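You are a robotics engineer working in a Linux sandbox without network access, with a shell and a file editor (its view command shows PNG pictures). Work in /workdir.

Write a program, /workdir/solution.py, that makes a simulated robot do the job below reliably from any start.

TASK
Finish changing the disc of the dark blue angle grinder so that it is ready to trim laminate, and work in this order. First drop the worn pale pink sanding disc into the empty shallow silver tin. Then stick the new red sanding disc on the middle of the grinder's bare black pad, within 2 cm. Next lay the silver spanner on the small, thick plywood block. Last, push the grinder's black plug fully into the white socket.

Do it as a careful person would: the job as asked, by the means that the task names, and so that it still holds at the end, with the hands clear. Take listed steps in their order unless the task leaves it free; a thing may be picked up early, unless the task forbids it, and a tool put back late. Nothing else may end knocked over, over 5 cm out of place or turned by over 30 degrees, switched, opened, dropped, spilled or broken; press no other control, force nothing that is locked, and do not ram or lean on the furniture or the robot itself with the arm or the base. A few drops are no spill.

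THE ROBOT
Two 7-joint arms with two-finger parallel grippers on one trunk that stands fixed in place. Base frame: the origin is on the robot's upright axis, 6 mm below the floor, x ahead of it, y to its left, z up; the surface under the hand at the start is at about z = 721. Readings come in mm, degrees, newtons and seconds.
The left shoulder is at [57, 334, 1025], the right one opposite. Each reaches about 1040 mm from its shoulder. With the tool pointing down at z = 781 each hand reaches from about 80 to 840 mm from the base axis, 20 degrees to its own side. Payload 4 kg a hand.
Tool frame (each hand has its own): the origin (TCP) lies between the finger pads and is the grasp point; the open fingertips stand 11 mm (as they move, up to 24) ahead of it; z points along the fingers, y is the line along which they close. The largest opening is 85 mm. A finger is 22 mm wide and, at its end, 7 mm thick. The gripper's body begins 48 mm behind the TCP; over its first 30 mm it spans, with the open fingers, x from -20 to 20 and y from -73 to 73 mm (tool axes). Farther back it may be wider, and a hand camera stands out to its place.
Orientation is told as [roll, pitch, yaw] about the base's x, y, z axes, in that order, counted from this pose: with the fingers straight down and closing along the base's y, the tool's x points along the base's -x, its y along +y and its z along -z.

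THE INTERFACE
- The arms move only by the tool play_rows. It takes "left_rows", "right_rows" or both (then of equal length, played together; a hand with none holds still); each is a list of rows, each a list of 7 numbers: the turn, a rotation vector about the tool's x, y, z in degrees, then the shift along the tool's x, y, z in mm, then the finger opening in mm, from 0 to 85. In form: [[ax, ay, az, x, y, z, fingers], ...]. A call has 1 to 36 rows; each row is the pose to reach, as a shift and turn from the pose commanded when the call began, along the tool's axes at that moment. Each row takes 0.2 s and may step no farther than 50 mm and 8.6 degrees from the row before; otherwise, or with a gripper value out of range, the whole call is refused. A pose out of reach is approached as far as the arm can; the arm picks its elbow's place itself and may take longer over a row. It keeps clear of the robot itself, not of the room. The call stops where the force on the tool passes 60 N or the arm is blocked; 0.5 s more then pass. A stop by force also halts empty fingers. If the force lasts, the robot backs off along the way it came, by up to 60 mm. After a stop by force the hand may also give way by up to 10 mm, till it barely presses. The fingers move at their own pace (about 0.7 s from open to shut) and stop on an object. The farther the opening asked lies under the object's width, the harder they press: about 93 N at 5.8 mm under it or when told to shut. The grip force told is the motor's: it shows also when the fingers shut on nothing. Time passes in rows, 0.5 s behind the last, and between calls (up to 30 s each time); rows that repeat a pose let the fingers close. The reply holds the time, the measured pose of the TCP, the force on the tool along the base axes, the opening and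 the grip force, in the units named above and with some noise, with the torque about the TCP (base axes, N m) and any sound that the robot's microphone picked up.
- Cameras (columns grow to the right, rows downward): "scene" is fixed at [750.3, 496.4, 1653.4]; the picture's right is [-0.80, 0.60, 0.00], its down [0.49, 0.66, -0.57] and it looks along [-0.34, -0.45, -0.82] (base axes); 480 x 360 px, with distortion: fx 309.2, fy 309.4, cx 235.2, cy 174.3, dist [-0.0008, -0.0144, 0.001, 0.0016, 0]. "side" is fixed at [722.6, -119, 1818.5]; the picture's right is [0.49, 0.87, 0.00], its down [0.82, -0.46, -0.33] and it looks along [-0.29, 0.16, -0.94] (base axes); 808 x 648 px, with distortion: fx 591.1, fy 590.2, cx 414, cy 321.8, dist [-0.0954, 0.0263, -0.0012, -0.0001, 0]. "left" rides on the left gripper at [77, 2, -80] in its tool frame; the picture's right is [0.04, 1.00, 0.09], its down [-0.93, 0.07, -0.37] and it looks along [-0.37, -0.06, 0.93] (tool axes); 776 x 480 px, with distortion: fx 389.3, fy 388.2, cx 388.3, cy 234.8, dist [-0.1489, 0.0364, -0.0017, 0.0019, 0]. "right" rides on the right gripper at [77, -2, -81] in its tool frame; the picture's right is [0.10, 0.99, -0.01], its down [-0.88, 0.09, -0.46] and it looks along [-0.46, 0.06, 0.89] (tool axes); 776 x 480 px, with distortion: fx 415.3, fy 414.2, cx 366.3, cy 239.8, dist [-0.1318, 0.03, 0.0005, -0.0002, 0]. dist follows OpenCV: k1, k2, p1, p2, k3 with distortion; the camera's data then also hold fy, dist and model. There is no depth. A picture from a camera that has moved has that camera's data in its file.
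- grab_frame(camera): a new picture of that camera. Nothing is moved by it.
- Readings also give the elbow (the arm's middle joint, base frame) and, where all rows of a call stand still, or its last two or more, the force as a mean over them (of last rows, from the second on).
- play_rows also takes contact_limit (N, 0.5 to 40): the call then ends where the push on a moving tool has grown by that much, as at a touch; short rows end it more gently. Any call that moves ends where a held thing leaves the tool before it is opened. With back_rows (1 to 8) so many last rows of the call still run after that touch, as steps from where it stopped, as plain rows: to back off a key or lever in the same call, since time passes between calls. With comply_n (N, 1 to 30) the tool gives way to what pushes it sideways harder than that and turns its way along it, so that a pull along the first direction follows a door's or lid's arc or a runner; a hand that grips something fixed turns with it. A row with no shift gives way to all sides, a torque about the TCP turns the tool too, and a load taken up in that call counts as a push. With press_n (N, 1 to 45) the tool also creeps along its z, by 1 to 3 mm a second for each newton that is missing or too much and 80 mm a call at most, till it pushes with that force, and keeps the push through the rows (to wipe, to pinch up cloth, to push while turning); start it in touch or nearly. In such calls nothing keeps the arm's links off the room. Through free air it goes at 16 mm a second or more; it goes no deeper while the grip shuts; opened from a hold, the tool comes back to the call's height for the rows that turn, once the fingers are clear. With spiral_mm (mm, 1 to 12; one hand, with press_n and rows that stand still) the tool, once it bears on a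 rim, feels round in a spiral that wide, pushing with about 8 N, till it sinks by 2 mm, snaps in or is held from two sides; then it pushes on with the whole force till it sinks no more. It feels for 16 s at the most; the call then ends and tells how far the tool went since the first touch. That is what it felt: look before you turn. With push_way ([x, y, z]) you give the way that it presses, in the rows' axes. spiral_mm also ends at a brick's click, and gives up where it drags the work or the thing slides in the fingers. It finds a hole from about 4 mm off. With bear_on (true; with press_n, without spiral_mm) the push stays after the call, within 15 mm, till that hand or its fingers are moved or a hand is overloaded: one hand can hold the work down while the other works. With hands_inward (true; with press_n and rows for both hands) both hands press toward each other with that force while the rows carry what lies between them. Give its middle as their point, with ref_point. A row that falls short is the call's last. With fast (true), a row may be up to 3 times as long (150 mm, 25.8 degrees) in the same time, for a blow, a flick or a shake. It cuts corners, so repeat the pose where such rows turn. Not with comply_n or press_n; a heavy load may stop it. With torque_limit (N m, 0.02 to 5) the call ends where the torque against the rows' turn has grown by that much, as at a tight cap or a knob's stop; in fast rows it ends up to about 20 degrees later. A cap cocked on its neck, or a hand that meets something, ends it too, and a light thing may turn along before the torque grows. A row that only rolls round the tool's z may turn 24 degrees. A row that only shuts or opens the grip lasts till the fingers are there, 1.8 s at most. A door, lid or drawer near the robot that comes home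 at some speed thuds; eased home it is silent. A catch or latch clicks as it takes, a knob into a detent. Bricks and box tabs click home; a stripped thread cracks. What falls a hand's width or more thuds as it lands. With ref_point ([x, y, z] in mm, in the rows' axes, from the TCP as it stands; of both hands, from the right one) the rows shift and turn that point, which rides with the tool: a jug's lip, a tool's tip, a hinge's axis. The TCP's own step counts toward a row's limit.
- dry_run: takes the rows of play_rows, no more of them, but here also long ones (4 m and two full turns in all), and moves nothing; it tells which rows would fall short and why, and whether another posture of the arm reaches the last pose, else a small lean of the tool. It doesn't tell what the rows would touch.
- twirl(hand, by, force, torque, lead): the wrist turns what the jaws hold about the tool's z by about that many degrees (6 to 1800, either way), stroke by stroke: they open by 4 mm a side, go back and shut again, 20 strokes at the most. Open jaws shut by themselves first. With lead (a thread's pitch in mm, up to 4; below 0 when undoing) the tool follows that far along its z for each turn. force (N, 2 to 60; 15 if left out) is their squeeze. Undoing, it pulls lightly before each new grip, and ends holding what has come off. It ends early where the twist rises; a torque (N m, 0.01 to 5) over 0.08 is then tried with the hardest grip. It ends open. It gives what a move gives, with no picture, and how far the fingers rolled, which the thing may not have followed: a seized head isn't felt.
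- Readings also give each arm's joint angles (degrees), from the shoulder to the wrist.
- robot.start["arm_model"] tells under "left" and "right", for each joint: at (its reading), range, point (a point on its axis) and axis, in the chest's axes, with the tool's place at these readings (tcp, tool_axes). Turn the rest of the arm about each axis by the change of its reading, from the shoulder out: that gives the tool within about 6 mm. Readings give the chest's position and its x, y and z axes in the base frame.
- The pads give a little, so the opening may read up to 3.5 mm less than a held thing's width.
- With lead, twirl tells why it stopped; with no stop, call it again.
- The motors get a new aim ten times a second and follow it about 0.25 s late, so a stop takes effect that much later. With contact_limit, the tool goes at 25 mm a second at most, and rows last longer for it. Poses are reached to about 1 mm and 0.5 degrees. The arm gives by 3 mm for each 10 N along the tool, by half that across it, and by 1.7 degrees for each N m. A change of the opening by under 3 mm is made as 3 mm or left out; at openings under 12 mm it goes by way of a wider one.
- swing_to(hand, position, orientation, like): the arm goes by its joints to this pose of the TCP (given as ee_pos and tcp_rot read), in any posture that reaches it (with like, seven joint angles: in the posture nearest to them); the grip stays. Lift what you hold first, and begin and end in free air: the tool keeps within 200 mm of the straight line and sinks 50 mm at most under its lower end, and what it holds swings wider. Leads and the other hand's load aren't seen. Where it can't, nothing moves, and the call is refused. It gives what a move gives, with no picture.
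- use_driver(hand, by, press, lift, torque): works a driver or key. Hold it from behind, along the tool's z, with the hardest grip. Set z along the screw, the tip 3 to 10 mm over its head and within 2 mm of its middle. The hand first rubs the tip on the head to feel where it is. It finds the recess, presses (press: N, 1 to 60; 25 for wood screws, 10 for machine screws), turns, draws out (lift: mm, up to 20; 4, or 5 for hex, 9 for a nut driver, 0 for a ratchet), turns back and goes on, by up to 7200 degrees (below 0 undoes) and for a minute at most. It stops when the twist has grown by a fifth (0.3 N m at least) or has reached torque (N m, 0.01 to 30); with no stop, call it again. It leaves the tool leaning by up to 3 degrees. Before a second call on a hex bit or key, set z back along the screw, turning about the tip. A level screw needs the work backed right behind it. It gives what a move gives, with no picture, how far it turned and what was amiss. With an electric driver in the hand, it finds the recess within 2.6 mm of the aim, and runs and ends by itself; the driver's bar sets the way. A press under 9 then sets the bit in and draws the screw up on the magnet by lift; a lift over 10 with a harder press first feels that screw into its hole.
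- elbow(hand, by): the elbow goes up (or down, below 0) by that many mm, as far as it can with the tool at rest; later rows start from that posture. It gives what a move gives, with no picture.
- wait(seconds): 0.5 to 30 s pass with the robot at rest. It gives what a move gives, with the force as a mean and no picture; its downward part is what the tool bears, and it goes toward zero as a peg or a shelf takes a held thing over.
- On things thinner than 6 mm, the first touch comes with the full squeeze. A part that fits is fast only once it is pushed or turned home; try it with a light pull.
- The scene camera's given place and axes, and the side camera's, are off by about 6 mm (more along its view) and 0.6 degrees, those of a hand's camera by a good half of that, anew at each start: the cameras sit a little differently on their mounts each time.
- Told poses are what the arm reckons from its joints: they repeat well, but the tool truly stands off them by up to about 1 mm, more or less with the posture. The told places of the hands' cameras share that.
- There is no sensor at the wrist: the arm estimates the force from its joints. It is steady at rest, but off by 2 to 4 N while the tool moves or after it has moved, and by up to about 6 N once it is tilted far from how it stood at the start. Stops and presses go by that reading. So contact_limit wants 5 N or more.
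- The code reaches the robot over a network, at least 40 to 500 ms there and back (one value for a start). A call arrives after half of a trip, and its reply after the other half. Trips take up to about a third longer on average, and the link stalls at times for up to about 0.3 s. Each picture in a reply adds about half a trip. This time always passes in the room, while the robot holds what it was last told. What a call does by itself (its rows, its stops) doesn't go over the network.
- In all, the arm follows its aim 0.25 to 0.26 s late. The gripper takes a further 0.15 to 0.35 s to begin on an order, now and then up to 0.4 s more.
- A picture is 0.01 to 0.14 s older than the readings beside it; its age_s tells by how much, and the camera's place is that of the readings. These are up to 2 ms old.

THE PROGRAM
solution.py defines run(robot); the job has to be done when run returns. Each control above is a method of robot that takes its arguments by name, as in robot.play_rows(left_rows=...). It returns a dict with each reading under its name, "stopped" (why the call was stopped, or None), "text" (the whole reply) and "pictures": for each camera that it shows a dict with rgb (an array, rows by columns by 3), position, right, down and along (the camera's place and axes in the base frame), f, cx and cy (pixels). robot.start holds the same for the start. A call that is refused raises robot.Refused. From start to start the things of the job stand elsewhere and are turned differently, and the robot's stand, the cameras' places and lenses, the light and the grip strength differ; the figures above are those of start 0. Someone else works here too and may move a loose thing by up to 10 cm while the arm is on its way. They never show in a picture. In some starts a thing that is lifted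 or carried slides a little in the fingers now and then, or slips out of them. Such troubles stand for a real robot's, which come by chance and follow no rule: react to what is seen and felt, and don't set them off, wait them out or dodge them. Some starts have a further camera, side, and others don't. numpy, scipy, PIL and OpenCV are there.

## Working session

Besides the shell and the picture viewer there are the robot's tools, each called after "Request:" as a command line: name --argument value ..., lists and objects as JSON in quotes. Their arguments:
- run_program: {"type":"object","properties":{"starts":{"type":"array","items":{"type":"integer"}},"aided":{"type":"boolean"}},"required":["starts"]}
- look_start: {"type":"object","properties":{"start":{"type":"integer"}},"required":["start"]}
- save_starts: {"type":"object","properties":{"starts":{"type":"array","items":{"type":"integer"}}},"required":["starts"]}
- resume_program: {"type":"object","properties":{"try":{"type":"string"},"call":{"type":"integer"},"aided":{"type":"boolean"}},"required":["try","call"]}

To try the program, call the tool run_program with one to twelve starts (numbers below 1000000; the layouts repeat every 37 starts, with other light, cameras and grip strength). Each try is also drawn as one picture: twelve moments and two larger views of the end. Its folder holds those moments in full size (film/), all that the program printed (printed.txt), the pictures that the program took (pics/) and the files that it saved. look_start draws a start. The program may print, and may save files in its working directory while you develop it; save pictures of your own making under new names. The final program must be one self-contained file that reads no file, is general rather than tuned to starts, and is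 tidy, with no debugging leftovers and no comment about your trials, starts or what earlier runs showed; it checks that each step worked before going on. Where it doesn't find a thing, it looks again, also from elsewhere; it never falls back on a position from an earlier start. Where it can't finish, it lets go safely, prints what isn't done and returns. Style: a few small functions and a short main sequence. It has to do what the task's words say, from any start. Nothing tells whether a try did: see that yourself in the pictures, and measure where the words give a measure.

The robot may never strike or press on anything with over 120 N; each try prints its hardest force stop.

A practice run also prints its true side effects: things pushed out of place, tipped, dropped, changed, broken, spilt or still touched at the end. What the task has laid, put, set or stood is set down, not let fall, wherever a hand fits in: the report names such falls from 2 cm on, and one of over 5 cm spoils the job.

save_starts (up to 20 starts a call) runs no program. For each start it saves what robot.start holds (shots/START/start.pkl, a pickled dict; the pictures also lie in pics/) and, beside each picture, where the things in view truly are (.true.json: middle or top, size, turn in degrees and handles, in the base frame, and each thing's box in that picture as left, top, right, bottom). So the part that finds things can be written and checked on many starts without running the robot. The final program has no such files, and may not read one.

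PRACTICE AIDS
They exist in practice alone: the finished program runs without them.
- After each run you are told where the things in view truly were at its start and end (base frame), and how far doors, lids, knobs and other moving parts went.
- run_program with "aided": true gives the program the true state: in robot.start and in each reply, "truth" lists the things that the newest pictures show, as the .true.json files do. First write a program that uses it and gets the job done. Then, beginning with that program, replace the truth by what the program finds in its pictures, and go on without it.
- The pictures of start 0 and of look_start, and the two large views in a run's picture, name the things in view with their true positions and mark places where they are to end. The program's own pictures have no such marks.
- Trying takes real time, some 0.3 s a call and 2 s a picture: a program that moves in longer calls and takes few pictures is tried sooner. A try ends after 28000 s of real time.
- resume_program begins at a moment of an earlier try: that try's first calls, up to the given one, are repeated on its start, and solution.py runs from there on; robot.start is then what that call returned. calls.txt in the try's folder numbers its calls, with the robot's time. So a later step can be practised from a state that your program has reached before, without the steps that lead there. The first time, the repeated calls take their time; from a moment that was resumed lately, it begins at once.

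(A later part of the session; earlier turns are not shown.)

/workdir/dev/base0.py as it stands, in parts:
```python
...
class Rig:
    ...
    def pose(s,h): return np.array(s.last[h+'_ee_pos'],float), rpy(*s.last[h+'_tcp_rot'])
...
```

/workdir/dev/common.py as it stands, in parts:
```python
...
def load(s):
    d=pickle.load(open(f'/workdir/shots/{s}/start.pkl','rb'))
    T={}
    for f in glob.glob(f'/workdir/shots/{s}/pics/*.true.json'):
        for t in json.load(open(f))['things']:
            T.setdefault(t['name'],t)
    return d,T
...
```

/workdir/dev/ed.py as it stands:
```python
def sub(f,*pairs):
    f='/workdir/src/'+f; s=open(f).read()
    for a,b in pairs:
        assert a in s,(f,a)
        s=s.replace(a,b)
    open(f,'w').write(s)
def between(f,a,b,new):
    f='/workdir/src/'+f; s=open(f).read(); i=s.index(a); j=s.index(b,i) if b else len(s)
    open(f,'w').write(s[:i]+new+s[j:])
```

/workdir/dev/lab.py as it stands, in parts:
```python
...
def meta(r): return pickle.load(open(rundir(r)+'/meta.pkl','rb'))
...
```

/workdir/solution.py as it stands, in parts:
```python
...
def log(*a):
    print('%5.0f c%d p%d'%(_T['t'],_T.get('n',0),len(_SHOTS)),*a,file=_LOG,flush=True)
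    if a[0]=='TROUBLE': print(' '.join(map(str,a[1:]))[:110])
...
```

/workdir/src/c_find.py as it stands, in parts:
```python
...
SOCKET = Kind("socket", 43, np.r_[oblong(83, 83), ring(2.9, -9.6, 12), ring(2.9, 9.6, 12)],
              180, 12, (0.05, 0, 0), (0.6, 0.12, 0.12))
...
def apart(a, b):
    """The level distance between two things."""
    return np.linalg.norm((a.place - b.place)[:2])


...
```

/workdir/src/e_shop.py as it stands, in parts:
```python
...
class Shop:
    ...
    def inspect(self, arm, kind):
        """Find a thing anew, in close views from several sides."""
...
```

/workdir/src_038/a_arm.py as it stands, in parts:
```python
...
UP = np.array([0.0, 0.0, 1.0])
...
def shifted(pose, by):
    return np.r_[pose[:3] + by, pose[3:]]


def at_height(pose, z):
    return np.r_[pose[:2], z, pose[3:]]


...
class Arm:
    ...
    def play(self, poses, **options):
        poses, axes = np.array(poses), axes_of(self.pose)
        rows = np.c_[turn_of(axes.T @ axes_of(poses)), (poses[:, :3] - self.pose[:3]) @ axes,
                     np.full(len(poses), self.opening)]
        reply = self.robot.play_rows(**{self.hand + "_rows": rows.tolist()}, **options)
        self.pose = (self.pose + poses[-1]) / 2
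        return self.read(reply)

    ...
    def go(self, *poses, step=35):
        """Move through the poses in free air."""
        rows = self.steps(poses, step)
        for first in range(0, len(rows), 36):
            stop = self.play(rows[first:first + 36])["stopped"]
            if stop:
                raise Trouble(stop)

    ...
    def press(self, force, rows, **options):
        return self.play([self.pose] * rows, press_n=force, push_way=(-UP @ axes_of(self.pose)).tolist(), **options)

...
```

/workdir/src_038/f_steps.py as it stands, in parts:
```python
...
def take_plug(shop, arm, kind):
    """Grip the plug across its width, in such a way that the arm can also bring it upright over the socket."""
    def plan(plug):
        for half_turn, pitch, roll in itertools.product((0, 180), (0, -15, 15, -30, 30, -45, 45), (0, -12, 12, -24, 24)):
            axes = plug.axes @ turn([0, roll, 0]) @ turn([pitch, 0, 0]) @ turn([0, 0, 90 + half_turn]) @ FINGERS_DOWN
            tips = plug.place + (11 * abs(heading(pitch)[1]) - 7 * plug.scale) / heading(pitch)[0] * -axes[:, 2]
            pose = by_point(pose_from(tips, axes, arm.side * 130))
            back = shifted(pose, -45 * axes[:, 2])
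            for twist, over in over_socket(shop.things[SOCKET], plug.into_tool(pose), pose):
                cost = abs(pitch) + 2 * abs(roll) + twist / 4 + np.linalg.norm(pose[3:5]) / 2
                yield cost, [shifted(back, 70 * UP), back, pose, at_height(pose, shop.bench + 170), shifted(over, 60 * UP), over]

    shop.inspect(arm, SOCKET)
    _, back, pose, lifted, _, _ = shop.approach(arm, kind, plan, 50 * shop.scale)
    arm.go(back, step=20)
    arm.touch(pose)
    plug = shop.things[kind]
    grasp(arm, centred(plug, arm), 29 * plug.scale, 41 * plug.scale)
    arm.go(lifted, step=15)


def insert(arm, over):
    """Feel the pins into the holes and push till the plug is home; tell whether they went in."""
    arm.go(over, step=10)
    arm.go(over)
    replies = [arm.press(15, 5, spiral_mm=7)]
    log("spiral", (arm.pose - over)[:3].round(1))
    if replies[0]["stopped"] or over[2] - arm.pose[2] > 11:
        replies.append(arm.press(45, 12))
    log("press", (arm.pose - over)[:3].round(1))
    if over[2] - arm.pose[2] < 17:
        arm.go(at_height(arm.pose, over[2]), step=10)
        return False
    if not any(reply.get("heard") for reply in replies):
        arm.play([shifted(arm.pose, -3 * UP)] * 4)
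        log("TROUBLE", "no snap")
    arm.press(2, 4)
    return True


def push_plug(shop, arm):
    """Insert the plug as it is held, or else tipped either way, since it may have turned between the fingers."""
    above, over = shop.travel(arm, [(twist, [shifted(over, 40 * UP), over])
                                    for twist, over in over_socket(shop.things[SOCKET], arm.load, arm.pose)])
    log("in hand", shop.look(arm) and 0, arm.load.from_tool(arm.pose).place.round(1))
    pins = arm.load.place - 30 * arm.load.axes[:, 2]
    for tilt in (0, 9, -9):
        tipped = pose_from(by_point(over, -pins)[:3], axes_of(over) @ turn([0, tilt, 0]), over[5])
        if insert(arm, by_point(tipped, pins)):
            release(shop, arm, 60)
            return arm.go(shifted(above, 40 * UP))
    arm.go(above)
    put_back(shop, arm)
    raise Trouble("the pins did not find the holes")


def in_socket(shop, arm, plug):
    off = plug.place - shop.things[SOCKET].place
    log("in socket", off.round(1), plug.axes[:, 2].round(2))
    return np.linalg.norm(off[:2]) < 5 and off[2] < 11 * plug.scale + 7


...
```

```bash
cd /workdir && cat src/b_view.py src/c_find.py src/d_plug.py; cat dev/ed.py dev/build.py dev/logging.txt
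```

```text
# ---------------------------------------------------------------- pictures

class View:
    """A picture from a hand's camera. Its colours are kept as logarithms
    against the white of the bench: lightness, redness and yellowness."""

    def __init__(self, arm, picture):
        self.arm = arm
        self.lens = np.array([[picture["f"], 0, picture["cx"]], [0, picture.get("fy", picture["f"]), picture["cy"]], UP])
        self.distortion = np.array(picture.get("dist", np.zeros(5)), float)
        self.told = np.array(picture["position"]), np.c_[picture["right"], picture["down"], picture["along"]]
        self.correct(arm.camera_error)
        self.grey = cv2.cvtColor(picture["rgb"], cv2.COLOR_RGB2GRAY)
        self.free = np.pad(np.ones_like(self.grey, np.float32)[3:-3, 3:-3], 3)
        self.hide_gripper(arm)
        logs = np.log(cv2.GaussianBlur(picture["rgb"].astype(np.float32), (0, 0), 0.7) + 15)
        unclipped = (self.free > 0) & (picture["rgb"].max(2) < 250)
        white = np.median(logs[unclipped & (self.grey >= np.percentile(self.grey[unclipped], 75))], 0)
        logs = np.minimum(logs - white, np.log(np.float32(270)) - white.max())
        self.colour = logs @ np.float32([[1 / 3, 1, 0], [1 / 3, -1, 1], [1 / 3, 0, -1]])

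    def correct(self, error):
        place, axes = self.told
        self.place, self.axes = place + axes @ error[:3], axes @ turn(error[3:])

    def hide_gripper(self, arm):
        jaw = arm.width / 2
        tip = np.interp(arm.width, [40, 65, WIDE], [TIP, 20, 11]) + 5
        for side in (1, -1):
            outline = [(jaw - 4, tip), (jaw + 14, tip), (78, -45), (78, -62), (0, -62), (jaw - 4, -30)]
            corners = np.array([[x, side * y, z] for y, z in outline for x in (-17, 17)])
            self.hide(arm.pose[:3] + corners @ axes_of(arm.pose).T)

    def hide(self, corners):
        cv2.fillConvexPoly(self.free, cv2.convexHull(self.project(corners).astype(np.int32)), 0)

    def without(self, posts):
        """The view with what lies behind these upright cylinders left out."""
        view = copy.copy(self)
        view.free = self.free.copy()
        for x, y, foot, top, radius in posts:
            rim = radius * heading(np.arange(0, 360, 20)) + [x, y, 0]
            view.hide(np.r_[rim + foot * UP, rim + top * UP])
        return view

    def project(self, points):
        seen = (points - self.place) @ self.axes
        x, y = np.moveaxis(seen[..., :2] / seen[..., 2:].clip(1), -1, 0).clip(-3, 3)
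        k1, k2, p1, p2, k3 = self.distortion
        r = x * x + y * y
        gain = 1 + r * (k1 + r * (k2 + r * k3)) + 2 * p1 * y + 2 * p2 * x
        return np.stack([x * gain + p2 * r, y * gain + p1 * r], -1) * self.lens.diagonal()[:2] + self.lens[:2, 2]

    def rays(self, pixels):
        flat = cv2.undistortPointsIter(np.reshape(pixels, (-1, 1, 2)).astype(float), self.lens, self.distortion,
                                       None, None, (cv2.TERM_CRITERIA_COUNT, 20, 0))[:, 0]
        return unit(np.c_[flat, np.ones(len(flat))] @ self.axes.T)

    def sample(self, points):
        """Colours at a grid of points in the room, and whether the picture shows them."""
        pixels = self.project(points).astype(np.float32)
        return (cv2.remap(self.colour, pixels, None, cv2.INTER_LINEAR, borderMode=cv2.BORDER_REPLICATE),
                cv2.remap(self.free, pixels, None, cv2.INTER_NEAREST))


def crossing(view_a, pixels_a, view_b, pixels_b):
    """Where pairs of sight lines come nearest, and by how much they miss each other."""
    a, b, base = view_a.rays(pixels_a), view_b.rays(pixels_b), view_b.place - view_a.place
    normal = np.cross(a, b)
    depth = (np.cross(base, b) * normal).sum(1) / (normal * normal).sum(1)
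    return view_a.place + a * depth[:, None], unit(normal) @ base


def calibrate(views, arms):
    """Correct the cameras' mounts by the marks that the views share; give the height of the bench."""
    sift, pairs = cv2.SIFT_create(1500, contrastThreshold=0.008), []
    marks = [(view, *sift.detectAndCompute(view.grey, view.free.astype(np.uint8))) for view in views]
    for (a, keys_a, looks_a), (b, keys_b, looks_b) in itertools.combinations(marks, 2):
        pixels = np.array([(keys_a[m.queryIdx].pt, keys_b[m.trainIdx].pt)
                           for m, rival in cv2.BFMatcher().knnMatch(looks_a, looks_b, k=2)
                           if m.distance < 0.75 * rival.distance])
        if len(pixels):
            points, miss = crossing(a, pixels[:, 0], b, pixels[:, 1])
            sound = (np.abs(miss) < 15) & (np.abs(points - [600, 0, 800]) < [350, 700, 250]).all(1)
            if sound.sum() >= 10:
                pairs.append((a, pixels[sound, 0], b, pixels[sound, 1]))

    def misses(errors):
        for arm, error in zip(arms, errors.reshape(-1, 6)):
            arm.camera_error = error * [3, 3, 6, 0.3, 0.3, 0.3]
        for view in views:
            view.correct(view.arm.camera_error)
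        return np.concatenate([crossing(*pair)[1] for pair in pairs] + [np.repeat(errors / 10, 100)])

    misses(optimize.least_squares(misses, np.zeros(6 * len(arms)), loss="cauchy", f_scale=0.7, max_nfev=25).x)
    points = np.concatenate([crossing(*pair)[0] for pair in pairs])
    _, cell, crowd = np.unique(points[:, :2] // 50, axis=0, return_inverse=True, return_counts=True)
    area, levels = np.histogram(points[:, 2], np.arange(550, 1050, 0.5), weights=1 / (crowd[cell] + 3))
    return levels[ndimage.gaussian_filter1d(area, 3).argmax()]


# ---------------------------------------------------------- finding things

def ring(radius, x=0.0, count=48):
    """An outline: rows of a point and the direction of the edge there."""
    angles = np.arange(count) * 360 / count
    return np.c_[radius * heading(angles) + [x, 0, 0], heading(angles + 90)]


def sides(length, width, count=12, taper=0.0):
    """The two long sides of an oblong."""
    return np.array([[x * length, side * (width + x * taper) / 2, 0, -side, 0, 0]
                     for side in (1, -1) for x in np.linspace(-0.45, 0.45, count)])


def oblong(length, width):
    return np.r_[sides(length, width), sides(width, length)[:, [1, 0, 2, 4, 3, 5]] * [1, 1, 1, 1, -1, 1]]


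@dataclass(eq=False)
class Kind:
    """How a thing's top looks."""
    name: str
    height: float           # over the bench, as a rule
    outline: np.ndarray
    period: int             # the outline repeats after this turn
    inset: float            # the colour holds this far inside the outline
    colour: tuple
    spread: tuple
    least: float = 0.3      # share of the outline that has to be seen
    beyond: object = None   # edges that must not be there
    parts: int = 1          # so many equal parts of the outline must each be there
    solid: object = None    # gives the outline of a thing that is not flat


WORN = Kind("worn disc", 118, ring(49), 0, 15, (-0.35, 0.22, 0.09), (0.5, 0.12, 0.12), 0.38)
NEW = Kind("new disc", 72, ring(49), 0, 15, (-0.65, 0.55, 0.08), (0.5, 0.2, 0.2), 0.45)
PAD = Kind("grinder pad", 100, ring(48), 0, 15, (-1.1, 0, 0.02), (0.55, 0.1, 0.1))
TIN = Kind("shallow tin", 51, ring(60), 0, 15, (-0.45, 0, 0.02), (0.5, 0.1, 0.1), 0.22)
TUB = Kind("screw tub", 76, ring(35), 0, 10, (-0.9, 0.45, 0.62), (0.6, 0.25, 0.3), 0)
BLOCK = Kind("plywood block", 18, oblong(136, 97), 180, 15, (-0.1, 0.11, 0.16), (0.45, 0.08, 0.09))
SPANNER_ENDS = np.r_[ring(10.3, -75, 15)[2:-1], ring(6, -75, 10), ring(14, 70.5, 16)[np.r_[-6:-1, 2:7]]]
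SPANNER = Kind("spanner", 4, np.r_[SPANNER_ENDS, sides(115, 13.4, 16, taper=4.5)], 360, 0,
               (-0.3, 0.07, 0.08), (0.9, 0.22, 0.25), 0.28, beyond=np.r_[sides(240, 13, 2), sides(270, 13, 2)], parts=2)
SOCKET = Kind("socket", 43, np.r_[oblong(83, 83), ring(2.9, -9.6, 12), ring(2.9, 9.6, 12)],
              180, 12, (0.05, 0, 0), (0.6, 0.12, 0.12))
BOTTLE = Kind("glue bottle", 8, ring(38), 0, 22, (-0.6, 0.42, 0.12), (0.5, 0.25, 0.2), 0)
GRINDER = Kind("grinder", 40, oblong(170, 58), 180, 22, (-1, -0.07, -0.1), (0.6, 0.12, 0.12), 0)


class Thing(namedtuple("Thing", "kind place axes scale support", defaults=[0])):
    """A thing as found; support is the share of its outline that the best views show."""

    @property
    def radius(self):
        return self.scale * np.linalg.norm(self.kind.outline[:, :2], axis=1).max()

    def outline(self, eye=np.full(3, 999)):
        """Points of its outline as seen from the eye, and the directions of the edge there."""
        rows = self.kind.solid((eye - self.place) @ self.axes / self.scale) if self.kind.solid else self.kind.outline
        return self.place + self.scale * rows[:, :3] @ self.axes.T, rows[:, 3:] @ self.axes.T

    def post(self, foot=0):
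        return [*self.place[:2], foot, self.place[2], self.radius]

    def into_tool(self, pose):
        return self._replace(place=(self.place - pose[:3]) @ axes_of(pose), axes=axes_of(pose).T @ self.axes)

    def from_tool(self, pose):
        return self._replace(place=pose[:3] + axes_of(pose) @ self.place, axes=axes_of(pose) @ self.axes)


def apart(a, b):
    """The level distance between two things."""
    return np.linalg.norm((a.place - b.place)[:2])


def likeness(colours, kind):
    return np.exp(-0.5 * (((colours - np.float32(kind.colour)) / np.float32(kind.spread)) ** 2).sum(-1) ** 2)


def level_grid(centre, reach, z, pitch=2.0):
    x, y = np.mgrid[-reach[0]:reach[0]:pitch, -reach[1]:reach[1]:pitch]
    return np.dstack([x + centre[0], y + centre[1], np.full_like(x, z)])


def overlay(views, grid, kind):
    """Lay the views on a level grid: the edges that they agree on (as doubled angles), and the kind's colour."""
    edges, colour, seen = 0, 0, 0
    for view in views:
        colours, free = view.sample(grid)
        slope = cv2.Sobel(colours, -1, 0, 1) + 1j * cv2.Sobel(colours, -1, 1, 0)
        edge = slope ** 2 @ np.float32([1, 2, 2])
        edges += free * edge / (np.abs(edge) + 0.08)
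        colour += free * likeness(colours, kind)
        seen += free
    return edges / (seen + 0.5), cv2.erode(colour / (seen + 0.1), np.ones((7, 7)))


def search(kind, views, centre, reach, heights, size, count=3, spacing=25):
    """The few places, with turn and scale, where the views best show the kind's outline round its colour."""
    scales = np.multiply(size, [0.95, 1, 1.05] if kind in (PLUG, SPANNER) else [1]) if size else [0.92, 0.96, 1, 1.05, 1.1]
    grids = [level_grid(centre, reach, z) for z in heights]
    rows, columns, margin = *grids[0].shape[:2], 90
    best, guesses, which = np.zeros((rows, columns), np.float32), [], np.zeros((rows, columns), int)

    def under(padded, points):
        return (padded[i:i + rows, j:j + columns] for i, j, _ in np.rint(margin + points / 2).astype(int))

    def agreement(outline):
        ways = (outline[:, 3:] @ axes.T @ [1, -1j, 0]).tolist()
        return ((layer * -way ** 2).real for layer, way in zip(under(edges, scale * outline[:, :3] @ axes.T), ways))

    inside = kind.outline[::2, :3] + kind.inset * np.cross(UP, kind.outline[::2, 3:])
    for grid in grids:
        edges, colour = (np.pad(layer, margin) for layer in overlay(views, grid, kind))
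        colour = np.log(colour + 0.03)
        for scale, yaw in itertools.product(scales, np.arange(0, kind.period or 1, 5)):
            axes = turn(UP * yaw)
            score = np.exp(sum(under(colour, scale * inside @ axes.T)) / len(inside))
            for part in np.split(kind.outline, kind.parts):
                score *= (sum(agreement(part)) / len(part)).clip(0.01) ** (1 / kind.parts)
            if kind.beyond is not None:
                score *= 1 - (sum(agreement(kind.beyond)) / len(kind.beyond)).clip(0)
            which[score > best], best = len(guesses), np.maximum(best, score)
            guesses.append((grid, axes, scale))
    for _ in range(count):
        i, j = np.unravel_index(best.argmax(), best.shape)
        grid, axes, scale = guesses[which[i, j]]
        yield Thing(kind, grid[i, j], axes, scale, best[i, j])
        best[max(i - spacing, 0):i + spacing, max(j - spacing, 0):j + spacing] = 0


def trace_edges(thing, view, reach):
    """Points of the thing's outline, their outward ways, how far along these an edge lies, and its strength."""
    points, along = thing.outline(view.place)
    outward = unit(np.cross(along, view.place - points))
    pixel = np.linalg.norm(view.place - thing.place) / view.lens[0, 0]
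    reach = max(reach, 2 * pixel)
    offsets = np.arange(-int(4 * reach / pixel) - 4, int(4 * reach / pixel) + 5) * pixel / 4
    across = points[:, None] + outward[:, None] * offsets[:, None]
    strips = [view.sample(across + along[:, None] * shift) for shift in ([0] if thing.kind.solid else range(-2, 3))]
    colours, free = (np.mean(layers, 0) for layers in zip(*strips))
    rise, offsets = colours[:, 8:] - colours[:, :-8], offsets[4:-4]
    if thing.kind.solid:
        strength = rise[..., 0].clip(0) * (colours[:, :-8, 0] < -0.6)
    else:
        strength = np.sqrt(rise ** 2 @ [1, 2, 2])
    strength *= free.min(1, keepdims=True) * (strength == ndimage.maximum_filter1d(strength, 3, mode="constant", cval=9))
    peak = (strength * np.exp(-(offsets / reach) ** 2)).argmax(1)
    strength = strength[np.arange(len(peak)), peak] ** 2
    return points, outward / pixel, offsets[peak] / pixel, strength / (strength + 0.005)


def fit(thing, views, slack, reaches=(6, 4, 3, 2, 1)):
    """Move a thing till its outline lies on the views' edges. slack: how far its place (mm),
    its turn (degrees) and its scale may be off."""
    slack = np.r_[slack[:3], np.radians(slack[3:6]), slack[6]]
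    moved = np.zeros(7)
    for reach in reaches:
        points, outward, offset, strength = map(np.array, zip(*[trace_edges(thing, view, reach) for view in views]))
        lever = points - thing.place
        rates = np.dstack([outward, np.cross(lever, outward), (lever * outward).sum(2)]) * slack
        step = np.zeros(7)
        for tolerance in (reach, reach / 2, 0.7):
            weight = strength / (1 + ((offset - rates @ step) / max(tolerance, 0.7)) ** 2)
            step = np.linalg.solve(np.einsum("vn,vni,vnj", weight, rates, rates) + 10 * np.eye(7),
                                   np.einsum("vn,vni", weight * offset, rates) - 10 * moved)
        moved += step
        shares = np.sort((strength * (np.abs(offset - rates @ step) < 1.2)).mean(1))
        step = step * slack
        thing = Thing(thing.kind, thing.place + step[:3], turn(np.degrees(step[3:6])) @ thing.axes,
                      thing.scale * (1 + step[6]), shares[-3:].mean())
    return thing


def plug_silhouette(eye):
    """The outline of the plug's rounded body and of its cord sleeve, seen from a point in its own
    axes: x along the row of pins, y away from the cord, z away from the pins."""
    core, rounding = np.array([11.7, 13.6, 5.8]), 4.9
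    ways = np.r_[np.eye(3), -np.eye(3)]
    outward, across = unit(np.cross(ways, eye)), 1 - np.abs(ways)
    rims = np.array(list(itertools.product((-1, 1), repeat=3)))[:, None] * core * across + rounding * outward
    spread = (rims * outward).sum(2) / ((eye - rims) * unit(eye * across)).sum(2).clip(1)
    rims = rims[spread.argmax(0), range(6)]
    edge = np.repeat(range(6), [7, 7, 4] * 2)
    along = np.concatenate([np.linspace(-1, 1, count) for count in [7, 7, 4] * 2])[:, None]
    side = np.repeat([1, 4], 5)
    sleeve = 4.8 * outward[side] + [[0, -y, 2] for y in (23, 25, 27, 29, 31) * 2]
    return np.c_[np.r_[rims[edge] + along * ways[edge] * core, sleeve], ways[np.r_[edge, side]]]


PLUG = Kind("plug", 28, ring(22), 0, 12, (-1.3, 0, 0), (0.55, 0.12, 0.12), 0.66, solid=plug_silhouette)


def best_fits(guesses, views, slack, reaches):
    return sorted((fit(guess, views, slack, reaches) for guess in guesses), key=lambda thing: -thing.support)


def pins_seen(plug, views):
    """How clearly the views show two thin rods where the plug would have its pins."""
    pins = plug.place + plug.scale * np.array([[x, 0, -z] for x in (-9.4, 9.4) for z in range(16, 28, 2)]) @ plug.axes.T
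    contrasts = []
    for view in views:
        across = unit(np.cross(plug.axes[:, 2], view.place - plug.place))
        colours, free = view.sample(pins[:, None] + np.linspace(-4, 4, 9)[:, None] * across)
        light = colours[..., 0]
        rod = np.maximum(light.max(1) - light[:, [0, -1]].max(1), light[:, [0, -1]].min(1) - light.min(1))
        contrasts.append(np.median(rod * free.min(1)))
    return np.mean(contrasts)


def fit_plug(place, views, scale):
    """The plug's whole pose, whichever way it lies."""
    views = [view for view in views if view.sample(place[None, None])[1].all()] or views
    slack = [15, 15, 15, 30, 30, 30, 0.01]
    tilts = [[0, 0, 0], [40, 0, 0], [-40, 0, 0], [0, 40, 0], [0, -40, 0], [85, 0, 0], [0, 85, 0]]
    plugs = best_fits((Thing(PLUG, place, turn(UP * yaw) @ turn(tilt), scale)
                       for yaw in range(0, 360, 30) for tilt in tilts), views, slack, (10, 7, 4, 2))
    plugs = best_fits((plug._replace(axes=plug.axes @ swap) for plug in plugs[:3]
                       for swap in Rotation.create_group("O").as_matrix()), views, slack, (5, 3, 2, 1))
    plugs = best_fits((plugs[0]._replace(axes=plugs[0].axes * [flip, 1, flip]) for flip in (1, -1)),
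                      views, slack[:6] + [0.04], (3, 2, 1))
    log("flips", [(round(p.axes[2, 2], 2), round(p.support, 2), round(pins_seen(p, views), 3)) for p in plugs])
    return max(plugs, key=lambda plug: plug.support + 3 * pins_seen(plug, views) + 0.1 * plug.axes[2, 2])


def align_holes(socket, views):
    """The square socket turned so that both its holes are dark: a cord across it can pass for one."""
    def lightness(axes):
        holes = socket.place + socket.scale * np.outer([-9.6, 9.6], axes[:, 0])
        colours, free = map(np.array, zip(*[view.sample(holes[None]) for view in views]))
        return ((colours[..., 0] * free).sum(0) / (free.sum(0) + 0.1)).max()

    axes = min(socket.axes, socket.axes @ turn(90 * UP), key=lightness)
    log("holes", lightness(socket.axes).round(2), lightness(socket.axes @ turn(90 * UP)).round(2))
    return fit(socket._replace(axes=axes), views, [5, 5, 5, 0, 0, 3, 0.02], (3, 2, 1))


def find(kind, views, centre, reach, heights, scale):
    """The best match for a kind in a part of the bench, at one of these heights."""
    matches = []
    for rough in search(kind, views, centre, reach, heights, scale, *((10, 8) if kind is SPANNER else ())):
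        if rough.support > max([0.03] + [score for score, _ in matches]):
            thing = (fit_plug(rough.place, views, scale) if kind is PLUG else
                     fit(rough, views, [20, 20, min(10, kind.height / 3), 0, 0, 10, 0.03 if scale else 0.1]))
            if kind is SOCKET:
                thing = align_holes(thing, views)
            log("find", kind.name, len(views), thing.place.round(1), "%.2f %.2f scale %.2f" % (rough.support, thing.support, thing.scale))
            if thing.support > kind.least:
                matches.append((rough.support * thing.support ** kind.parts, thing))
    if not matches:
        raise Unseen(f"the {kind.name} is not to be seen")
    return max(matches, key=lambda match: match[0])[1]


def find_stand(disc, views):
    """The tin that a disc lies on: a narrow one hidden under the new disc, a wider one under the worn."""
    if disc.kind is NEW:
        return disc._replace(scale=0.73 * disc.scale)
    views = [view.without([np.add(disc.post(disc.place[2]), [0, 0, 0, 0, 1])]) for view in views]
    guesses = (disc._replace(place=disc.place + 20 * way, scale=1.09 * disc.scale) for way in heading(np.arange(0, 360, 20)))
    return best_fits(guesses, views, [20, 20, 1, 0, 0, 0, 0.01], (5, 3, 2, 1))[0]


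def has_stayed(thing, views):
    seen = fit(thing, views, [10, 10, 0, 0, 0, 3, 0.01])
    log("stayed", thing.kind.name, (seen.place - thing.place)[:2].round(1), round(seen.support, 2))
    return seen.support > thing.kind.least and apart(seen, thing) < 10
def sub(f,*pairs):
    f='/workdir/src/'+f; s=open(f).read()
    for a,b in pairs:
        assert a in s,(f,a)
        s=s.replace(a,b)
    open(f,'w').write(s)
def between(f,a,b,new):
    f='/workdir/src/'+f; s=open(f).read(); i=s.index(a); j=s.index(b,i) if b else len(s)
    open(f,'w').write(s[:i]+new+s[j:])
import glob,sys,re
s=''.join(open(f).read() for f in sorted(glob.glob('/workdir/src/[a-z]_*.py')))
if 'final' in sys.argv: s=''.join(l for l in s.splitlines(True) if not (l.strip().startswith('log(') or l.rstrip().endswith('# log')))
else: s+=open('/workdir/dev/logging.txt').read()+''.join(open(f).read() for f in sys.argv[1:])
compile(s,'s','exec'); open('/workdir/solution.py','w').write(s); print(len(s.splitlines()),'lines')


import pickle, time
_LOG=open('log.txt','w'); _SHOTS=[]; _T={'t':0}; _TRUTH={}
np.set_printoptions(suppress=True,linewidth=200)
def log(*a):
    print('%5.0f c%d p%d'%(_T['t'],_T.get('n',0),len(_SHOTS)),*a,file=_LOG,flush=True)
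    if a[0]=='TROUBLE': print(' '.join(map(str,a[1:]))[:110])
_look=Shop.look
def _look2(self,arm):
    r=self.robot.grab_frame(camera=arm.hand); p=r['pictures'][arm.hand]; _T['n']=_T.get('n',0)+1
    for t in r.get('truth') or []:
        o=_TRUTH.get(t['name']); _TRUTH[t['name']]=t
        if o and 'centre' in t and t['name'] not in('grinder cord','laminate chip') and np.abs(np.subtract(t['centre'],o['centre'])).max()>2:
            log('   truth',t['name'],o['centre'],'->',t['centre'],'yaw',t.get('yaw'),'tilt',t.get('tilt'))
    for a in self.arms:
        if a.load: log('   load',a.load.from_tool(a.pose).place.round(1),'w',a.width)
    _SHOTS.append(dict({k:v for k,v in p.items() if k!='rgb'},hand=arm.hand,pose=arm.pose.copy(),width=arm.width,err=arm.camera_error,truth=dict(_TRUTH),
        arms={a.hand:(a.pose.copy(),a.width,a.load and tuple(a.load[1:]),a.load and a.load.kind.name,a.joints,getattr(a,'taken_at',None),a.opening) for a in self.arms},bench=self.bench,stands={k.name:tuple(t[1:]) for k,t in self.stands.items()},things={k.name:tuple(t[1:]) for k,t in self.things.items()}))
    pickle.dump(_SHOTS,open('meta.pkl','wb'))
    return View(arm,p)
Shop.look=_look2
_read=Arm.read
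def _read2(self,reply):
    _read(self,reply); _T['t']=reply['time_s']; _T['n']=_T.get('n',-2)+1
    if reply.get('stopped') or reply.get('heard') or (self.load and abs(self.width-_T.get('w',0))>.25):
        log('   .',self.hand,self.pose.round(1),'w',self.width,'F',reply[self.hand+'_ft_force'],reply.get('heard') or '',(reply.get('stopped') or '')[:150])
    _T['w']=self.width
    return reply
_grasp=grasp
def grasp(arm,*a):
    try: _grasp(arm,*a)
    finally: log('   grasp',arm.pose.round(1),'w',arm.width)
Arm.read=_read2
```

```bash
cd /workdir/dev && cat > /tmp/e1.py <<'EOF'
from ed import *
between('f_steps.py','def insert(arm, over):','def push_plug','''def insert(arm, over):
    """Feel the pins into the holes and push till the plug snaps home; tell whether they went in."""
    arm.go(over, step=10)
    arm.go(over)
    reply = arm.press(15, 5, spiral_mm=7)
    snap = reply.get("heard")
    log("spiral", (arm.pose - over)[:3].round(1))
    if reply["stopped"] or over[2] - arm.pose[2] > 11:
        snap = arm.press(45, 12).get("heard") or snap
    log("press", (arm.pose - over)[:3].round(1))
    if over[2] - arm.pose[2] < 17:
        arm.go(at_height(arm.pose, over[2]), step=10)
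        return False
    if not (snap or arm.press(45, 14, comply_n=3).get("heard")):
        arm.play([shifted(arm.pose, -4 * UP)] * 4)
        log("TROUBLE", "no snap")
    arm.press(2, 4)
    return True


''')
sub('f_steps.py',('off[2] < 11 * plug.scale + 7','off[2] < 13.3 * plug.scale + 2.5'),
 ('''    shop.inspect(arm, SOCKET)
''','''    if apart(shop.things[kind], shop.things[SOCKET]) > 60:
        shop.inspect(arm, SOCKET)
'''))
EOF
python3 /tmp/e1.py 2>&1 || PYTHONPATH=. python3 /tmp/e1.py; cd ..; grep -h "in socket" runs/03[4-8]*/*log.txt 2>/dev/null | head -40; ls; ls runs | tail -20
```

```text
Traceback (most recent call last):
  File "/tmp/e1.py", line 1, in <module>
    from ed import *
ModuleNotFoundError: No module named 'ed'
  378 c164 p50 in socket [ 63.  223.5  -9.6] [-0.04 -0.09  0.99]
  458 c196 p59 in socket [ 0.1  0.2 12.9] [ 0.   -0.01  1.  ]
  488 c201 p59 in socket [66.5 85.5 -7.4] [0.13 0.05 0.99]
  563 c232 p68 in socket [ 0.1 -0.  13.2] [-0.01  0.03  1.  ]
  345 c152 p47 in socket [-41.3 192.9 -16.3] [-0.66 -0.09  0.74]
  417 c183 p56 in socket [ 0.2  0.1 12.9] [-0.01 -0.01  1.  ]
  413 c163 p50 in socket [ 50.9 330.8 -12. ] [-0.28 -0.42  0.86]
  496 c195 p59 in socket [ 0.1 -0.  13.3] [0.01 0.02 1.  ]
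  366 c154 p47 in socket [ 61.5 136.  -10.9] [0.1  0.04 0.99]
  443 c185 p56 in socket [ 0.9  0.  15.1] [0.   0.02 1.  ]
  487 c200 p68 in socket [ 73.1 218.4 -11.2] [ 0.04 -0.03  1.  ]
  569 c231 p77 in socket [-0.  -0.2 13.1] [-0.    0.03  1.  ]
  451 c190 p55 in socket [ 24.7 147.4  -9.7] [0.01 0.01 1.  ]
  529 c222 p64 in socket [ 0.1 -0.2 12.6] [0.   0.03 1.  ]
  511 c198 p68 in socket [ 75.8 265.1 -11.2] [ 0.03 -0.12  0.99]
  593 c229 p77 in socket [ 0.4  0.2 14.9] [-0.   -0.02  1.  ]
  415 c153 p47 in socket [ 82.2 153.2 -10.4] [-0.04 -0.06  1.  ]
  506 c184 p56 in socket [ 0.1  0.1 14.6] [-0.   -0.05  1.  ]
  410 c152 p47 in socket [ 97.2 192.5 -10.9] [0.03 0.04 1.  ]
  499 c184 p56 in socket [ 0.1 -0.  14. ] [-0.01 -0.04  1.  ]
  456 c171 p54 in socket [ 70.1 173.7 -10.8] [0.17 0.03 0.98]
  545 c202 p63 in socket [-0.1  0.  13.4] [0.01 0.01 1.  ]
  447 c178 p53 in socket [  8.3 259.3 -10.3] [ 0.   -0.13  0.99]
  523 c210 p62 in socket [ 0.4  0.2 15. ] [ 0.01 -0.01  1.  ]
  468 c172 p50 in socket [146.9 190.  -20. ] [-0.56 -0.42  0.71]
  557 c204 p59 in socket [ 0.1  0.8 19.2] [0.01 0.05 1.  ]
  740 c293 p102 in socket [ 0.   0.9 19.2] [0.01 0.07 1.  ]
  925 c382 p145 in socket [ 0.   0.8 19.2] [0.   0.04 1.  ]
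 1109 c471 p188 in socket [-0.   0.8 19.3] [0.   0.03 1.  ]
 1294 c560 p231 in socket [ 0.   0.8 19.3] [0.01 0.02 1.  ]
 1481 c649 p274 in socket [-0.   0.9 18.9] [0.   0.04 1.  ]
  376 c152 p47 in socket [ 37.5 211.4 -10. ] [-0.2   0.07  0.98]
  444 c183 p56 in socket [-0.2  0.  13.4] [ 0.   -0.03  1.  ]
  476 c184 p56 in socket [-25.9 201.8 -12.8] [-0.47 -0.1   0.87]
  552 c215 p65 in socket [-0.3  0.2 12.3] [-0.   -0.01  1.  ]
  490 c189 p57 in socket [ 76.  345.5 -10. ] [-0.08  0.1   0.99]
  579 c220 p66 in socket [ 0.2  0.  13.8] [-0.01 -0.02  1.  ]
  439 c160 p51 in socket [ 34.1 302.7  -9.8] [-0.06  0.67  0.74]
  625 c231 p81 in socket [ 34.5 307.7 -11.8] [-0.13  0.67  0.73]
  706 c262 p90 in socket [-0.2  0.1 13.1] [ 0.01 -0.01  1.  ]
data
dev
pics
runs
shots
solution.py
src
src_034
src_038
start0
034_start98
034_start99
035_start92
036_start77
037_start75
038_start100
038_start101
038_start102
038_start103
038_start104
038_start105
038_start106
038_start107
038_start108
038_start109
038_start110
038_start135
039_start104
040_start104
041_start108
```

```bash
cd /workdir && git diff --stat 2>/dev/null; grep -n "13.3" src/f_steps.py; for f in runs/03[0-8]*/log.txt; do a=$(grep "in socket" $f | tail -1 | sed 's/.*in socket//'); b=$(grep "find plug" $f | tail -1 | sed 's/.*scale//'); c=$(grep "find socket" $f | tail -1 | sed 's/.*scale//'); echo "$f $a $b $c"; done
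```

```text
322:    return np.linalg.norm(off[:2]) < 5 and off[2] < 13.3 * plug.scale + 2.5
runs/030_start40/log.txt   
runs/031_start74/log.txt   
runs/032_start76/log.txt   
runs/033_start76/log.txt   
runs/034_start75/log.txt   0.96  0.93
runs/034_start76/log.txt  [ 0.1  0.2 12.9] [ 0.   -0.01  1.  ]  0.97  0.93
runs/034_start77/log.txt   1.10  1.06
runs/034_start89/log.txt  [ 0.1 -0.  13.2] [-0.01  0.03  1.  ]  0.97  0.94
runs/034_start90/log.txt  [ 0.2  0.1 12.9] [-0.01 -0.01  1.  ]  0.97  0.94
runs/034_start91/log.txt  [ 0.1 -0.  13.3] [0.01 0.02 1.  ]  1.01  0.97
runs/034_start92/log.txt   1.06  1.03
runs/034_start93/log.txt  [ 0.9  0.  15.1] [0.   0.02 1.  ]  1.13  1.10
runs/034_start94/log.txt  [-0.  -0.2 13.1] [-0.    0.03  1.  ]  0.96  0.95
runs/034_start95/log.txt  [ 0.1 -0.2 12.6] [0.   0.03 1.  ]  0.96  0.93
runs/034_start98/log.txt  [ 0.4  0.2 14.9] [-0.   -0.02  1.  ]  1.09  1.07
runs/034_start99/log.txt  [ 0.1  0.1 14.6] [-0.   -0.05  1.  ]  1.07  1.03
runs/035_start92/log.txt   
runs/036_start77/log.txt   
runs/037_start75/log.txt   
runs/038_start100/log.txt  [ 0.1 -0.  14. ] [-0.01 -0.04  1.  ]  1.08  1.05
runs/038_start101/log.txt   0.96  0.94
runs/038_start102/log.txt  [-0.1  0.  13.4] [0.01 0.01 1.  ]  0.98  0.95
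runs/038_start103/log.txt  [ 0.4  0.2 15. ] [ 0.01 -0.01  1.  ]  1.08  1.04
runs/038_start104/log.txt  [-0.   0.9 18.9] [0.   0.04 1.  ]  1.10  1.05
runs/038_start105/log.txt  [-0.2  0.  13.4] [ 0.   -0.03  1.  ]  0.98  0.96
runs/038_start106/log.txt  [-0.3  0.2 12.3] [-0.   -0.01  1.  ]  0.95  0.92
runs/038_start107/log.txt  [ 0.2  0.  13.8] [-0.01 -0.02  1.  ]  1.00  0.97
runs/038_start108/log.txt  [-0.2  0.1 13.1] [ 0.01 -0.01  1.  ]  1.02  0.98
runs/038_start109/log.txt  [ 0.2  0.  14.9] [-0.01 -0.03  1.  ]  1.11  1.06
runs/038_start110/log.txt  [ 0.1  0.2 13. ] [ 0.01 -0.02  1.  ]  0.99  0.95
runs/038_start135/log.txt  [ 0.8  0.2 15.4] [-0.  0.  1.]  1.11  1.08
```

```bash
cd /workdir/dev && cat > /tmp/e2.py <<'EOF'
from ed import *
sub('f_steps.py',('off[2] < 13.3 * plug.scale + 2.5','off[2] < 15.3 * plug.scale'))
sub('d_plug.py',('0.66, solid','0.6, solid'))
EOF
PYTHONPATH=. python3 /tmp/e2.py; python3 - <<'EOF'
import pickle, numpy as np
np.set_printoptions(suppress=True,linewidth=200,precision=1)
m=pickle.load(open('/workdir/runs/038_start108/meta.pkl','rb'))
for i in list(range(45,58))+list(range(74,90)):
    s=m[i]; a=s['arms'][s['hand']]
    print(i,s['hand'],a[0].round(),a[4].round(),np.round(s['position']),s.get('age_s'))
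EOF
grep -n "p4[5-9] \|p5[0-7] " ../runs/038_start108/log.txt | cut -c1-170 | head -50
```

```text
45 left [369.  45. 910.   3.  -4.  40.] [ 10.  35. -55. 102.  38.  63.  60.] [304.  -9. 982.] 0.039
46 left [369. 134. 910.  -3.  -4. -40.] [-21.  44. -84. 116.  52.  64. 134.] [306. 189. 983.] 0.029
47 right [ 382. -188.  928.   -4.    9.   20.] [ 51.  24.  38. 106. 166. -66.  13.] [ 323. -212. 1024.] 0.048
48 right [ 368. -120.  915.   -4.   -2.  -60.] [ 83.  28.  63. 112. 156. -56. -69.] [324. -46. 993.] 0.047
49 right [ 469. -156.  916.   -2.    4. -160.] [  65.   50.   79.   95.  134.  -82. -140.] [ 549. -125.  994.] 0.027
50 right [ 401. -294.  904.   -1.   -3. -200.] [  66.   46.   96.  122.  130.  -69. -148.] [ 471. -318.  994.] 0.05
51 right [ 431. -461.  926.   -2.    5. -160.] [  30.   39.   76.  105.  144.  -71. -103.] [ 511. -429. 1003.] 0.031
52 right [ 376. -416.  926.   -5.    1. -100.] [ 43.  20.  70. 120. 161. -53. -63.] [ 389. -330. 1005.] 0.043
53 right [ 342. -476.  939.    3.    9.  -20.] [ 10.  20.  47. 111. 168. -65.  23.] [ 282. -456. 1036.] 0.025
54 right [ 401. -147.  866.  -33.    4. -144.] [  84.   71.   87.   94.  142.  -85. -138.] [468. -62. 907.] 0.044
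55 right [ 396. -296.  992.   -2.   -4. -200.] [  70.   47.  113.  113.  136.  -86. -148.] [ 466. -319. 1083.] 0.033
56 right [ 464. -158. 1005.   -1.    5. -160.] [  67.   48.   91.   86.  135.  -97. -139.] [ 545. -127. 1083.] 0.037
57 right [ 363. -122. 1005.   -5.   -3.  -60.] [ 96.  25.  81. 104. 159. -72. -70.] [ 318.  -47. 1082.] 0.041
74 right [ 620. -350. 1165.   -0.  -25. -250.] [ -4.  16.  -2.  71.   0.  68. -68.] [ 610. -423. 1255.] 0.046
75 right [ 480. -440. 1140.    0.    0. -275.] [-11.  17.   5.  69.  -2.  94. -79.] [ 475. -519. 1226.] 0.021
76 right [ 400. -500. 1140.   -0.   -0.  -30.] [-48.  10. -26.  79.   5.  92. 172.] [ 330. -462. 1225.] 0.019
77 right [ 328. -197.  916.    2.   -5.   20.] [-19.  12. -52. 126.  15.  42. 157.] [ 248. -229.  994.] 0.047
78 right [ 359. -113.  916.   -5.   -2.  -60.] [ 18.  21. -29. 110.  18.  54.  64.] [314. -39. 993.] 0.044
79 right [ 460. -150.  916.   -2.    5. -160.] [21. 29. -4. 94.  2. 62. -6.] [ 541. -119.  994.] 0.03
80 right [ 429. -235.  916.    4.    2. -240.] [ 21.  20.  14. 110. -12.  53. -61.] [ 473. -309.  994.] 0.044
81 right [ 426. -456.  928.   -2.    5. -160.] [-13.  21.   5. 104.   2.  59.  37.] [ 507. -425. 1006.] 0.04
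82 right [ 372. -412.  929.   -5.    1. -100.] [-17.  11.  -8. 119.   8.  50.  84.] [ 385. -326. 1006.] 0.032
83 right [ 247. -503.  916.    3.    2.  -60.] [-54.   7. -11. 127.   0.  50. 163.] [ 210. -440. 1007.] 0.045
84 right [ 393. -138.  865.  -33.   -1. -145.] [ 66.  41.  28.  97.   8.  66. -10.] [455. -53. 913.] 0.051
85 right [ 365. -486.  851.   12.   -1. -185.] [-18.  27.  25. 118. -28.  49.  58.] [ 443. -509.  935.] 0.032
86 right [ 330. -544.  944.    4.   -3. -300.] [  3.  18.  59. 114. -23.  60. -53.] [ 288. -620. 1022.] 0.048
87 right [ 430. -507.  944.    2.    5. -200.] [ -3.  25.  32.  98. -13.  66.  18.] [ 512. -536. 1022.] 0.029
88 right [ 398. -422.  944.   -4.    3. -120.] [ -1.  14.  12. 111.   2.  57.  72.] [ 440. -346. 1022.] 0.049
89 right [ 303. -480.  948.   19.    3.  -80.] [-32.  15.  14. 112. -15.  70. 154.] [ 293. -434. 1054.] 0.021
80:  400 c147 p45 choose left [370.  44. 910.   3.  -4.  40.] cost 4 gap 105 (18) play 43
81:  405 c149 p46 choose left [370. 134. 910.  -3.  -4. -40.] cost 5 gap 134 (18) play 29
82:  410 c151 p47 find spanner 3 [425.1  83.  735.3] 0.23 0.56 scale 0.94
83:  410 c151 p47 find spanner 3 [474.6  86.8 733.8] 0.15 0.14 scale 0.94
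84:  410 c151 p47 find spanner 3 [417.7 131.1 734.2] 0.14 0.34 scale 1.04
85:  410 c151 p47 stayed plywood block [ 0.6 -0.3] 0.79
86:  410 c151 p47 on block [-6.6 -1.   1.9]
87:  410 c151 p47 choose left [ 420.  480. 1140.    0.   -0.   70.] cost 0 gap 139 (18) play 19
88:  416 c152 p47 choose right [ 382. -188.  928.   -3.    9.   20.] cost 30 gap 57 (5) play 10
89:  424 c154 p48 choose right [ 368. -120.  915.   -4.   -2.  -60.] cost 5 gap 53 (2) play 15
90:  429 c156 p49 choose right [ 469. -156.  915.   -2.    5. -160.] cost 5 gap 46 (2) play 34
91:  435 c158 p50 choose right [ 401. -295.  903.   -1.   -4. -200.] cost 24 gap 68 (5) play 22
92:  439 c160 p51 flips [(np.float64(-0.74), np.float32(0.71), np.float32(0.004)), (np.float64(0.74), np.float32(0.68), np.float32(0.05))]
93:  439 c160 p51 find plug 4 [ 398.1 -181.5  743.5] 0.31 0.68 scale 1.02
94:  439 c160 p51 in socket [ 34.1 302.7  -9.8] [-0.06  0.67  0.74]
95:  439 c160 p51 choose right [ 430. -460.  926.   -2.    5. -160.] cost 4 gap 106 (5) play 28
96:  445 c162 p52 choose right [ 376. -415.  926.   -5.    1. -100.] cost 4 gap 142 (29) play 14
97:  450 c164 p53 choose right [ 343. -476.  938.    3.    9.  -20.] cost 35 gap 139 (29) play 8
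98:  455 c166 p54 holes -1.24 -0.01
99:  455 c166 p54 find socket 3 [ 359.8 -480.4  755.2] 0.38 0.73 scale 0.98
100:  458 c167 p54 choose right [ 402. -148.  865.  -33.    4. -144.] cost 73 gap 10 (0) play 19
101:  466 c169 p55 stayed plug [ 0.1 -0.5] 0.84
102:  476 c172 p55    grasp [ 399.5 -172.2  758.7  -32.7    4.3 -144.2] w 38.3
103:  478 c173 p55    . right [ 399.1 -172.3  846.2  -32.7    3.7 -144.2] w 0.0 F [1.2, -2.5, 0.5]  stopped in row 7 (right hand): the held thing left the tool; the comma
104:  478 c173 p55 TROUBLE plug stopped in row 7 (right hand): the held thing left the tool; the commanded pose is now the measured one
105:  486 c177 p55 choose right [ 396. -297.  992.   -1.   -4. -200.] cost 26 gap 37 (2) play 25
106:  491 c179 p56 choose right [ 464. -158. 1004.   -2.    5. -160.] cost 3 gap 63 (2) play 20
107:  495 c181 p57 choose right [ 363. -121. 1004.   -4.   -2.  -60.] cost 6 gap 39 (2) play 16
```

```bash
cd /workdir/dev && python3 - <<'EOF'
import pickle, numpy as np,glob
np.set_printoptions(suppress=True,linewidth=200,precision=1)
m=pickle.load(open('/workdir/runs/038_start108/meta.pkl','rb'))
for i in list(range(8,48)):
    s=m[i]; a=s['arms']['right']
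    if s['hand']=='right' or i in(18,46): print(i,s['hand'],a[0].round(),a[4].round(),np.round(s['err'],2))
for f in sorted(glob.glob('/workdir/runs/03[4-8]*/meta.pkl')):
    m=pickle.load(open(f,'rb'))
    fl=[(i,s['hand'][0]) for i,s in enumerate(m) if s['arms'][s['hand']][4][5]<-20]
    print(f.split('/')[-2],len(m),len(fl),fl[:1],fl[-1:])
EOF
```

```text
9 right [ 440. -379. 1140.   -0.    0.  -10.] [-56.  24. -76.  77.  23.  96. 154.] [0. 0. 0. 0. 0. 0.]
10 right [ 440. -200. 1140.   -0.   -0.   -0.] [-26.  25. -72.  74.  24.  97. 138.] [0. 0. 0. 0. 0. 0.]
11 right [ 369.  -60. 1140.    0.   -0.   -0.] [ -0.  25. -68.  73.  23.  97. 117.] [0. 0. 0. 0. 0. 0.]
12 right [ 471.  -60. 1140.    0.    0.  -80.] [ 12.  31. -44.  55.  21. 101.  52.] [0. 0. 0. 0. 0. 0.]
13 right [ 560. -121. 1162.    0.  -22. -110.] [  6.  21. -36.  68.  26.  78.  30.] [0. 0. 0. 0. 0. 0.]
14 right [ 670. -228. 1175.   -0.  -35. -180.] [  0.  19. -20.  71.  19.  58. -22.] [0. 0. 0. 0. 0. 0.]
15 right [ 620. -351. 1166.   -0.  -25. -250.] [-10.  16. -10.  70.   3.  68. -69.] [0. 0. 0. 0. 0. 0.]
16 right [ 479. -439. 1140.    0.   -0. -275.] [-16.  17.  -2.  70.   0.  94. -80.] [0. 0. 0. 0. 0. 0.]
17 right [ 401. -501. 1140.   -0.    0.  -30.] [-54.  12. -35.  78.   7.  92. 170.] [0. 0. 0. 0. 0. 0.]
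18 right [ 461. -201. 1003.    0.   -5.    0.] [-17.  21. -49.  97.  20.  66. 143.] [-1.5  2.4 -0.2  0.2  0.   0.4]
19 right [ 497. -141. 1002.   -5.   -2.  -60.] [  7.  28. -31.  82.  20.  74.  80.] [-1.5  2.4 -0.2  0.2  0.   0.4]
20 right [ 566. -141. 1002.   -4.    3. -120.] [ 14.  38. -15.  62.  12.  86.  32.] [-1.5  2.4 -0.2  0.2  0.   0.4]
21 right [ 432. -165.  953.  -29.  -80. -110.] [ 75.  50.   3. 137.  88.  82. -97.] [-1.5  2.4 -0.2  0.2  0.   0.4]
22 right [ 763. -242.  876.    0.  -30.  -90.] [ 31.  50.  42.  81. 130. -34. -63.] [-1.5  2.4 -0.2  0.2  0.   0.4]
23 right [ 762. -242.  811.   -0.  -30.  -90.] [ 29.  55.  37.  83. 124. -27. -58.] [-1.5  2.4 -0.2  0.2  0.   0.4]
24 right [ 744. -135.  932.    3.   -3. -140.] [  23.   66.   54.   21.  129.  -97. -146.] [-1.5  2.4 -0.2  0.2  0.   0.4]
25 right [ 732. -197.  944.   -3.   -4.  -40.] [ 24.  60.  47.  34. 144. -91. -40.] [-1.5  2.4 -0.2  0.2  0.   0.4]
26 right [ 720. -266.  944.    2.   -5.   20.] [ 18.  53.  37.  48. 149. -82.  29.] [-1.5  2.4 -0.2  0.2  0.   0.4]
46 left [ 418. -479. 1140.    0.   -0.  -70.] [ 27.  16.  69.  80. 165. -94. -30.] [ 2.6  2.9 -4.4  0.1  0.3  0.2]
47 right [ 382. -188.  928.   -4.    9.   20.] [ 51.  24.  38. 106. 166. -66.  13.] [-1.5  2.4 -0.2  0.2  0.   0.4]
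034_start75 172 1 [(31, 'l')] [(31, 'l')]
034_start76 59 1 [(31, 'l')] [(31, 'l')]
034_start77 87 1 [(31, 'l')] [(31, 'l')]
034_start89 68 1 [(31, 'l')] [(31, 'l')]
034_start90 56 1 [(31, 'l')] [(31, 'l')]
034_start91 59 1 [(31, 'l')] [(31, 'l')]
034_start92 150 0 [] []
034_start93 56 1 [(31, 'l')] [(31, 'l')]
034_start94 77 1 [(52, 'l')] [(52, 'l')]
034_start95 64 1 [(31, 'l')] [(31, 'l')]
034_start98 77 0 [] []
034_start99 56 1 [(31, 'l')] [(31, 'l')]
036_start77 23 0 [] []
037_start75 14 0 [] []
038_start100 56 0 [] []
038_start101 99 0 [] []
038_start102 63 1 [(31, 'l')] [(31, 'l')]
038_start103 62 1 [(31, 'l')] [(31, 'l')]
038_start104 274 1 [(31, 'l')] [(31, 'l')]
038_start105 56 2 [(30, 'l')] [(31, 'l')]
038_start106 65 1 [(31, 'l')] [(31, 'l')]
038_start107 66 2 [(30, 'l')] [(31, 'l')]
038_start108 90 17 [(22, 'r')] [(58, 'r')]
038_start109 59 1 [(31, 'l')] [(31, 'l')]
038_start110 56 1 [(31, 'l')] [(31, 'l')]
038_start135 83 0 [] []
```

```bash
cd /workdir/runs/038_start108 && grep -n "swing" calls.txt | cut -c1-420; grep -n "choose right \[ *420" log.txt | cut -c1-150; grep -c swing ../03[4-8]*/calls.txt | tr '\n' ' '; grep -h -i "refus" ../03[4-8]*/calls.txt | cut -c1-300 | head
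```

```text
2:2 4.5 s swing_to
5:5 10.0 s swing_to
187:187 535.3 s swing_to
264:264 715.9 s swing_to
34:  179 c72 p27 choose right [ 420. -480. 1140.    0.   -0.  -70.] cost 2 gap 137 (5) play 11
115:  506 c185 p59 choose right [ 420. -480. 1140.    0.   -0.  -70.] cost 3 gap 98 (2) play 14
145:  706 c262 p90 choose right [ 420. -480. 1140.    0.   -0.  -70.] cost 3 gap 157 (25) play 24
../034_start75/calls.txt:9 ../034_start76/calls.txt:3 ../034_start77/calls.txt:5 ../034_start89/calls.txt:4 ../034_start90/calls.txt:3 ../034_start91/calls.txt:3 ../034_start92/calls.txt:6 ../034_start93/calls.txt:4 ../034_start94/calls.txt:4 ../034_start95/calls.txt:4 ../034_start98/calls.txt:5 ../034_start99/calls.txt:3 ../035_start92/calls.txt:3 ../036_start77/calls.txt:3 ../037_start75/calls.txt:3 ../038_start100/calls.txt:4 ../038_start101/calls.txt:3 ../038_start102/calls.txt:4 ../038_start103/calls.txt:4 ../038_start104/calls.txt:4 ../038_start105/calls.txt:5 ../038_start106/calls.txt:3 ../038_start107/calls.txt:4 ../038_start108/calls.txt:4 ../038_start109/calls.txt:5 ../038_start110/calls.txt:3 ../038_start135/calls.txt:4 
```

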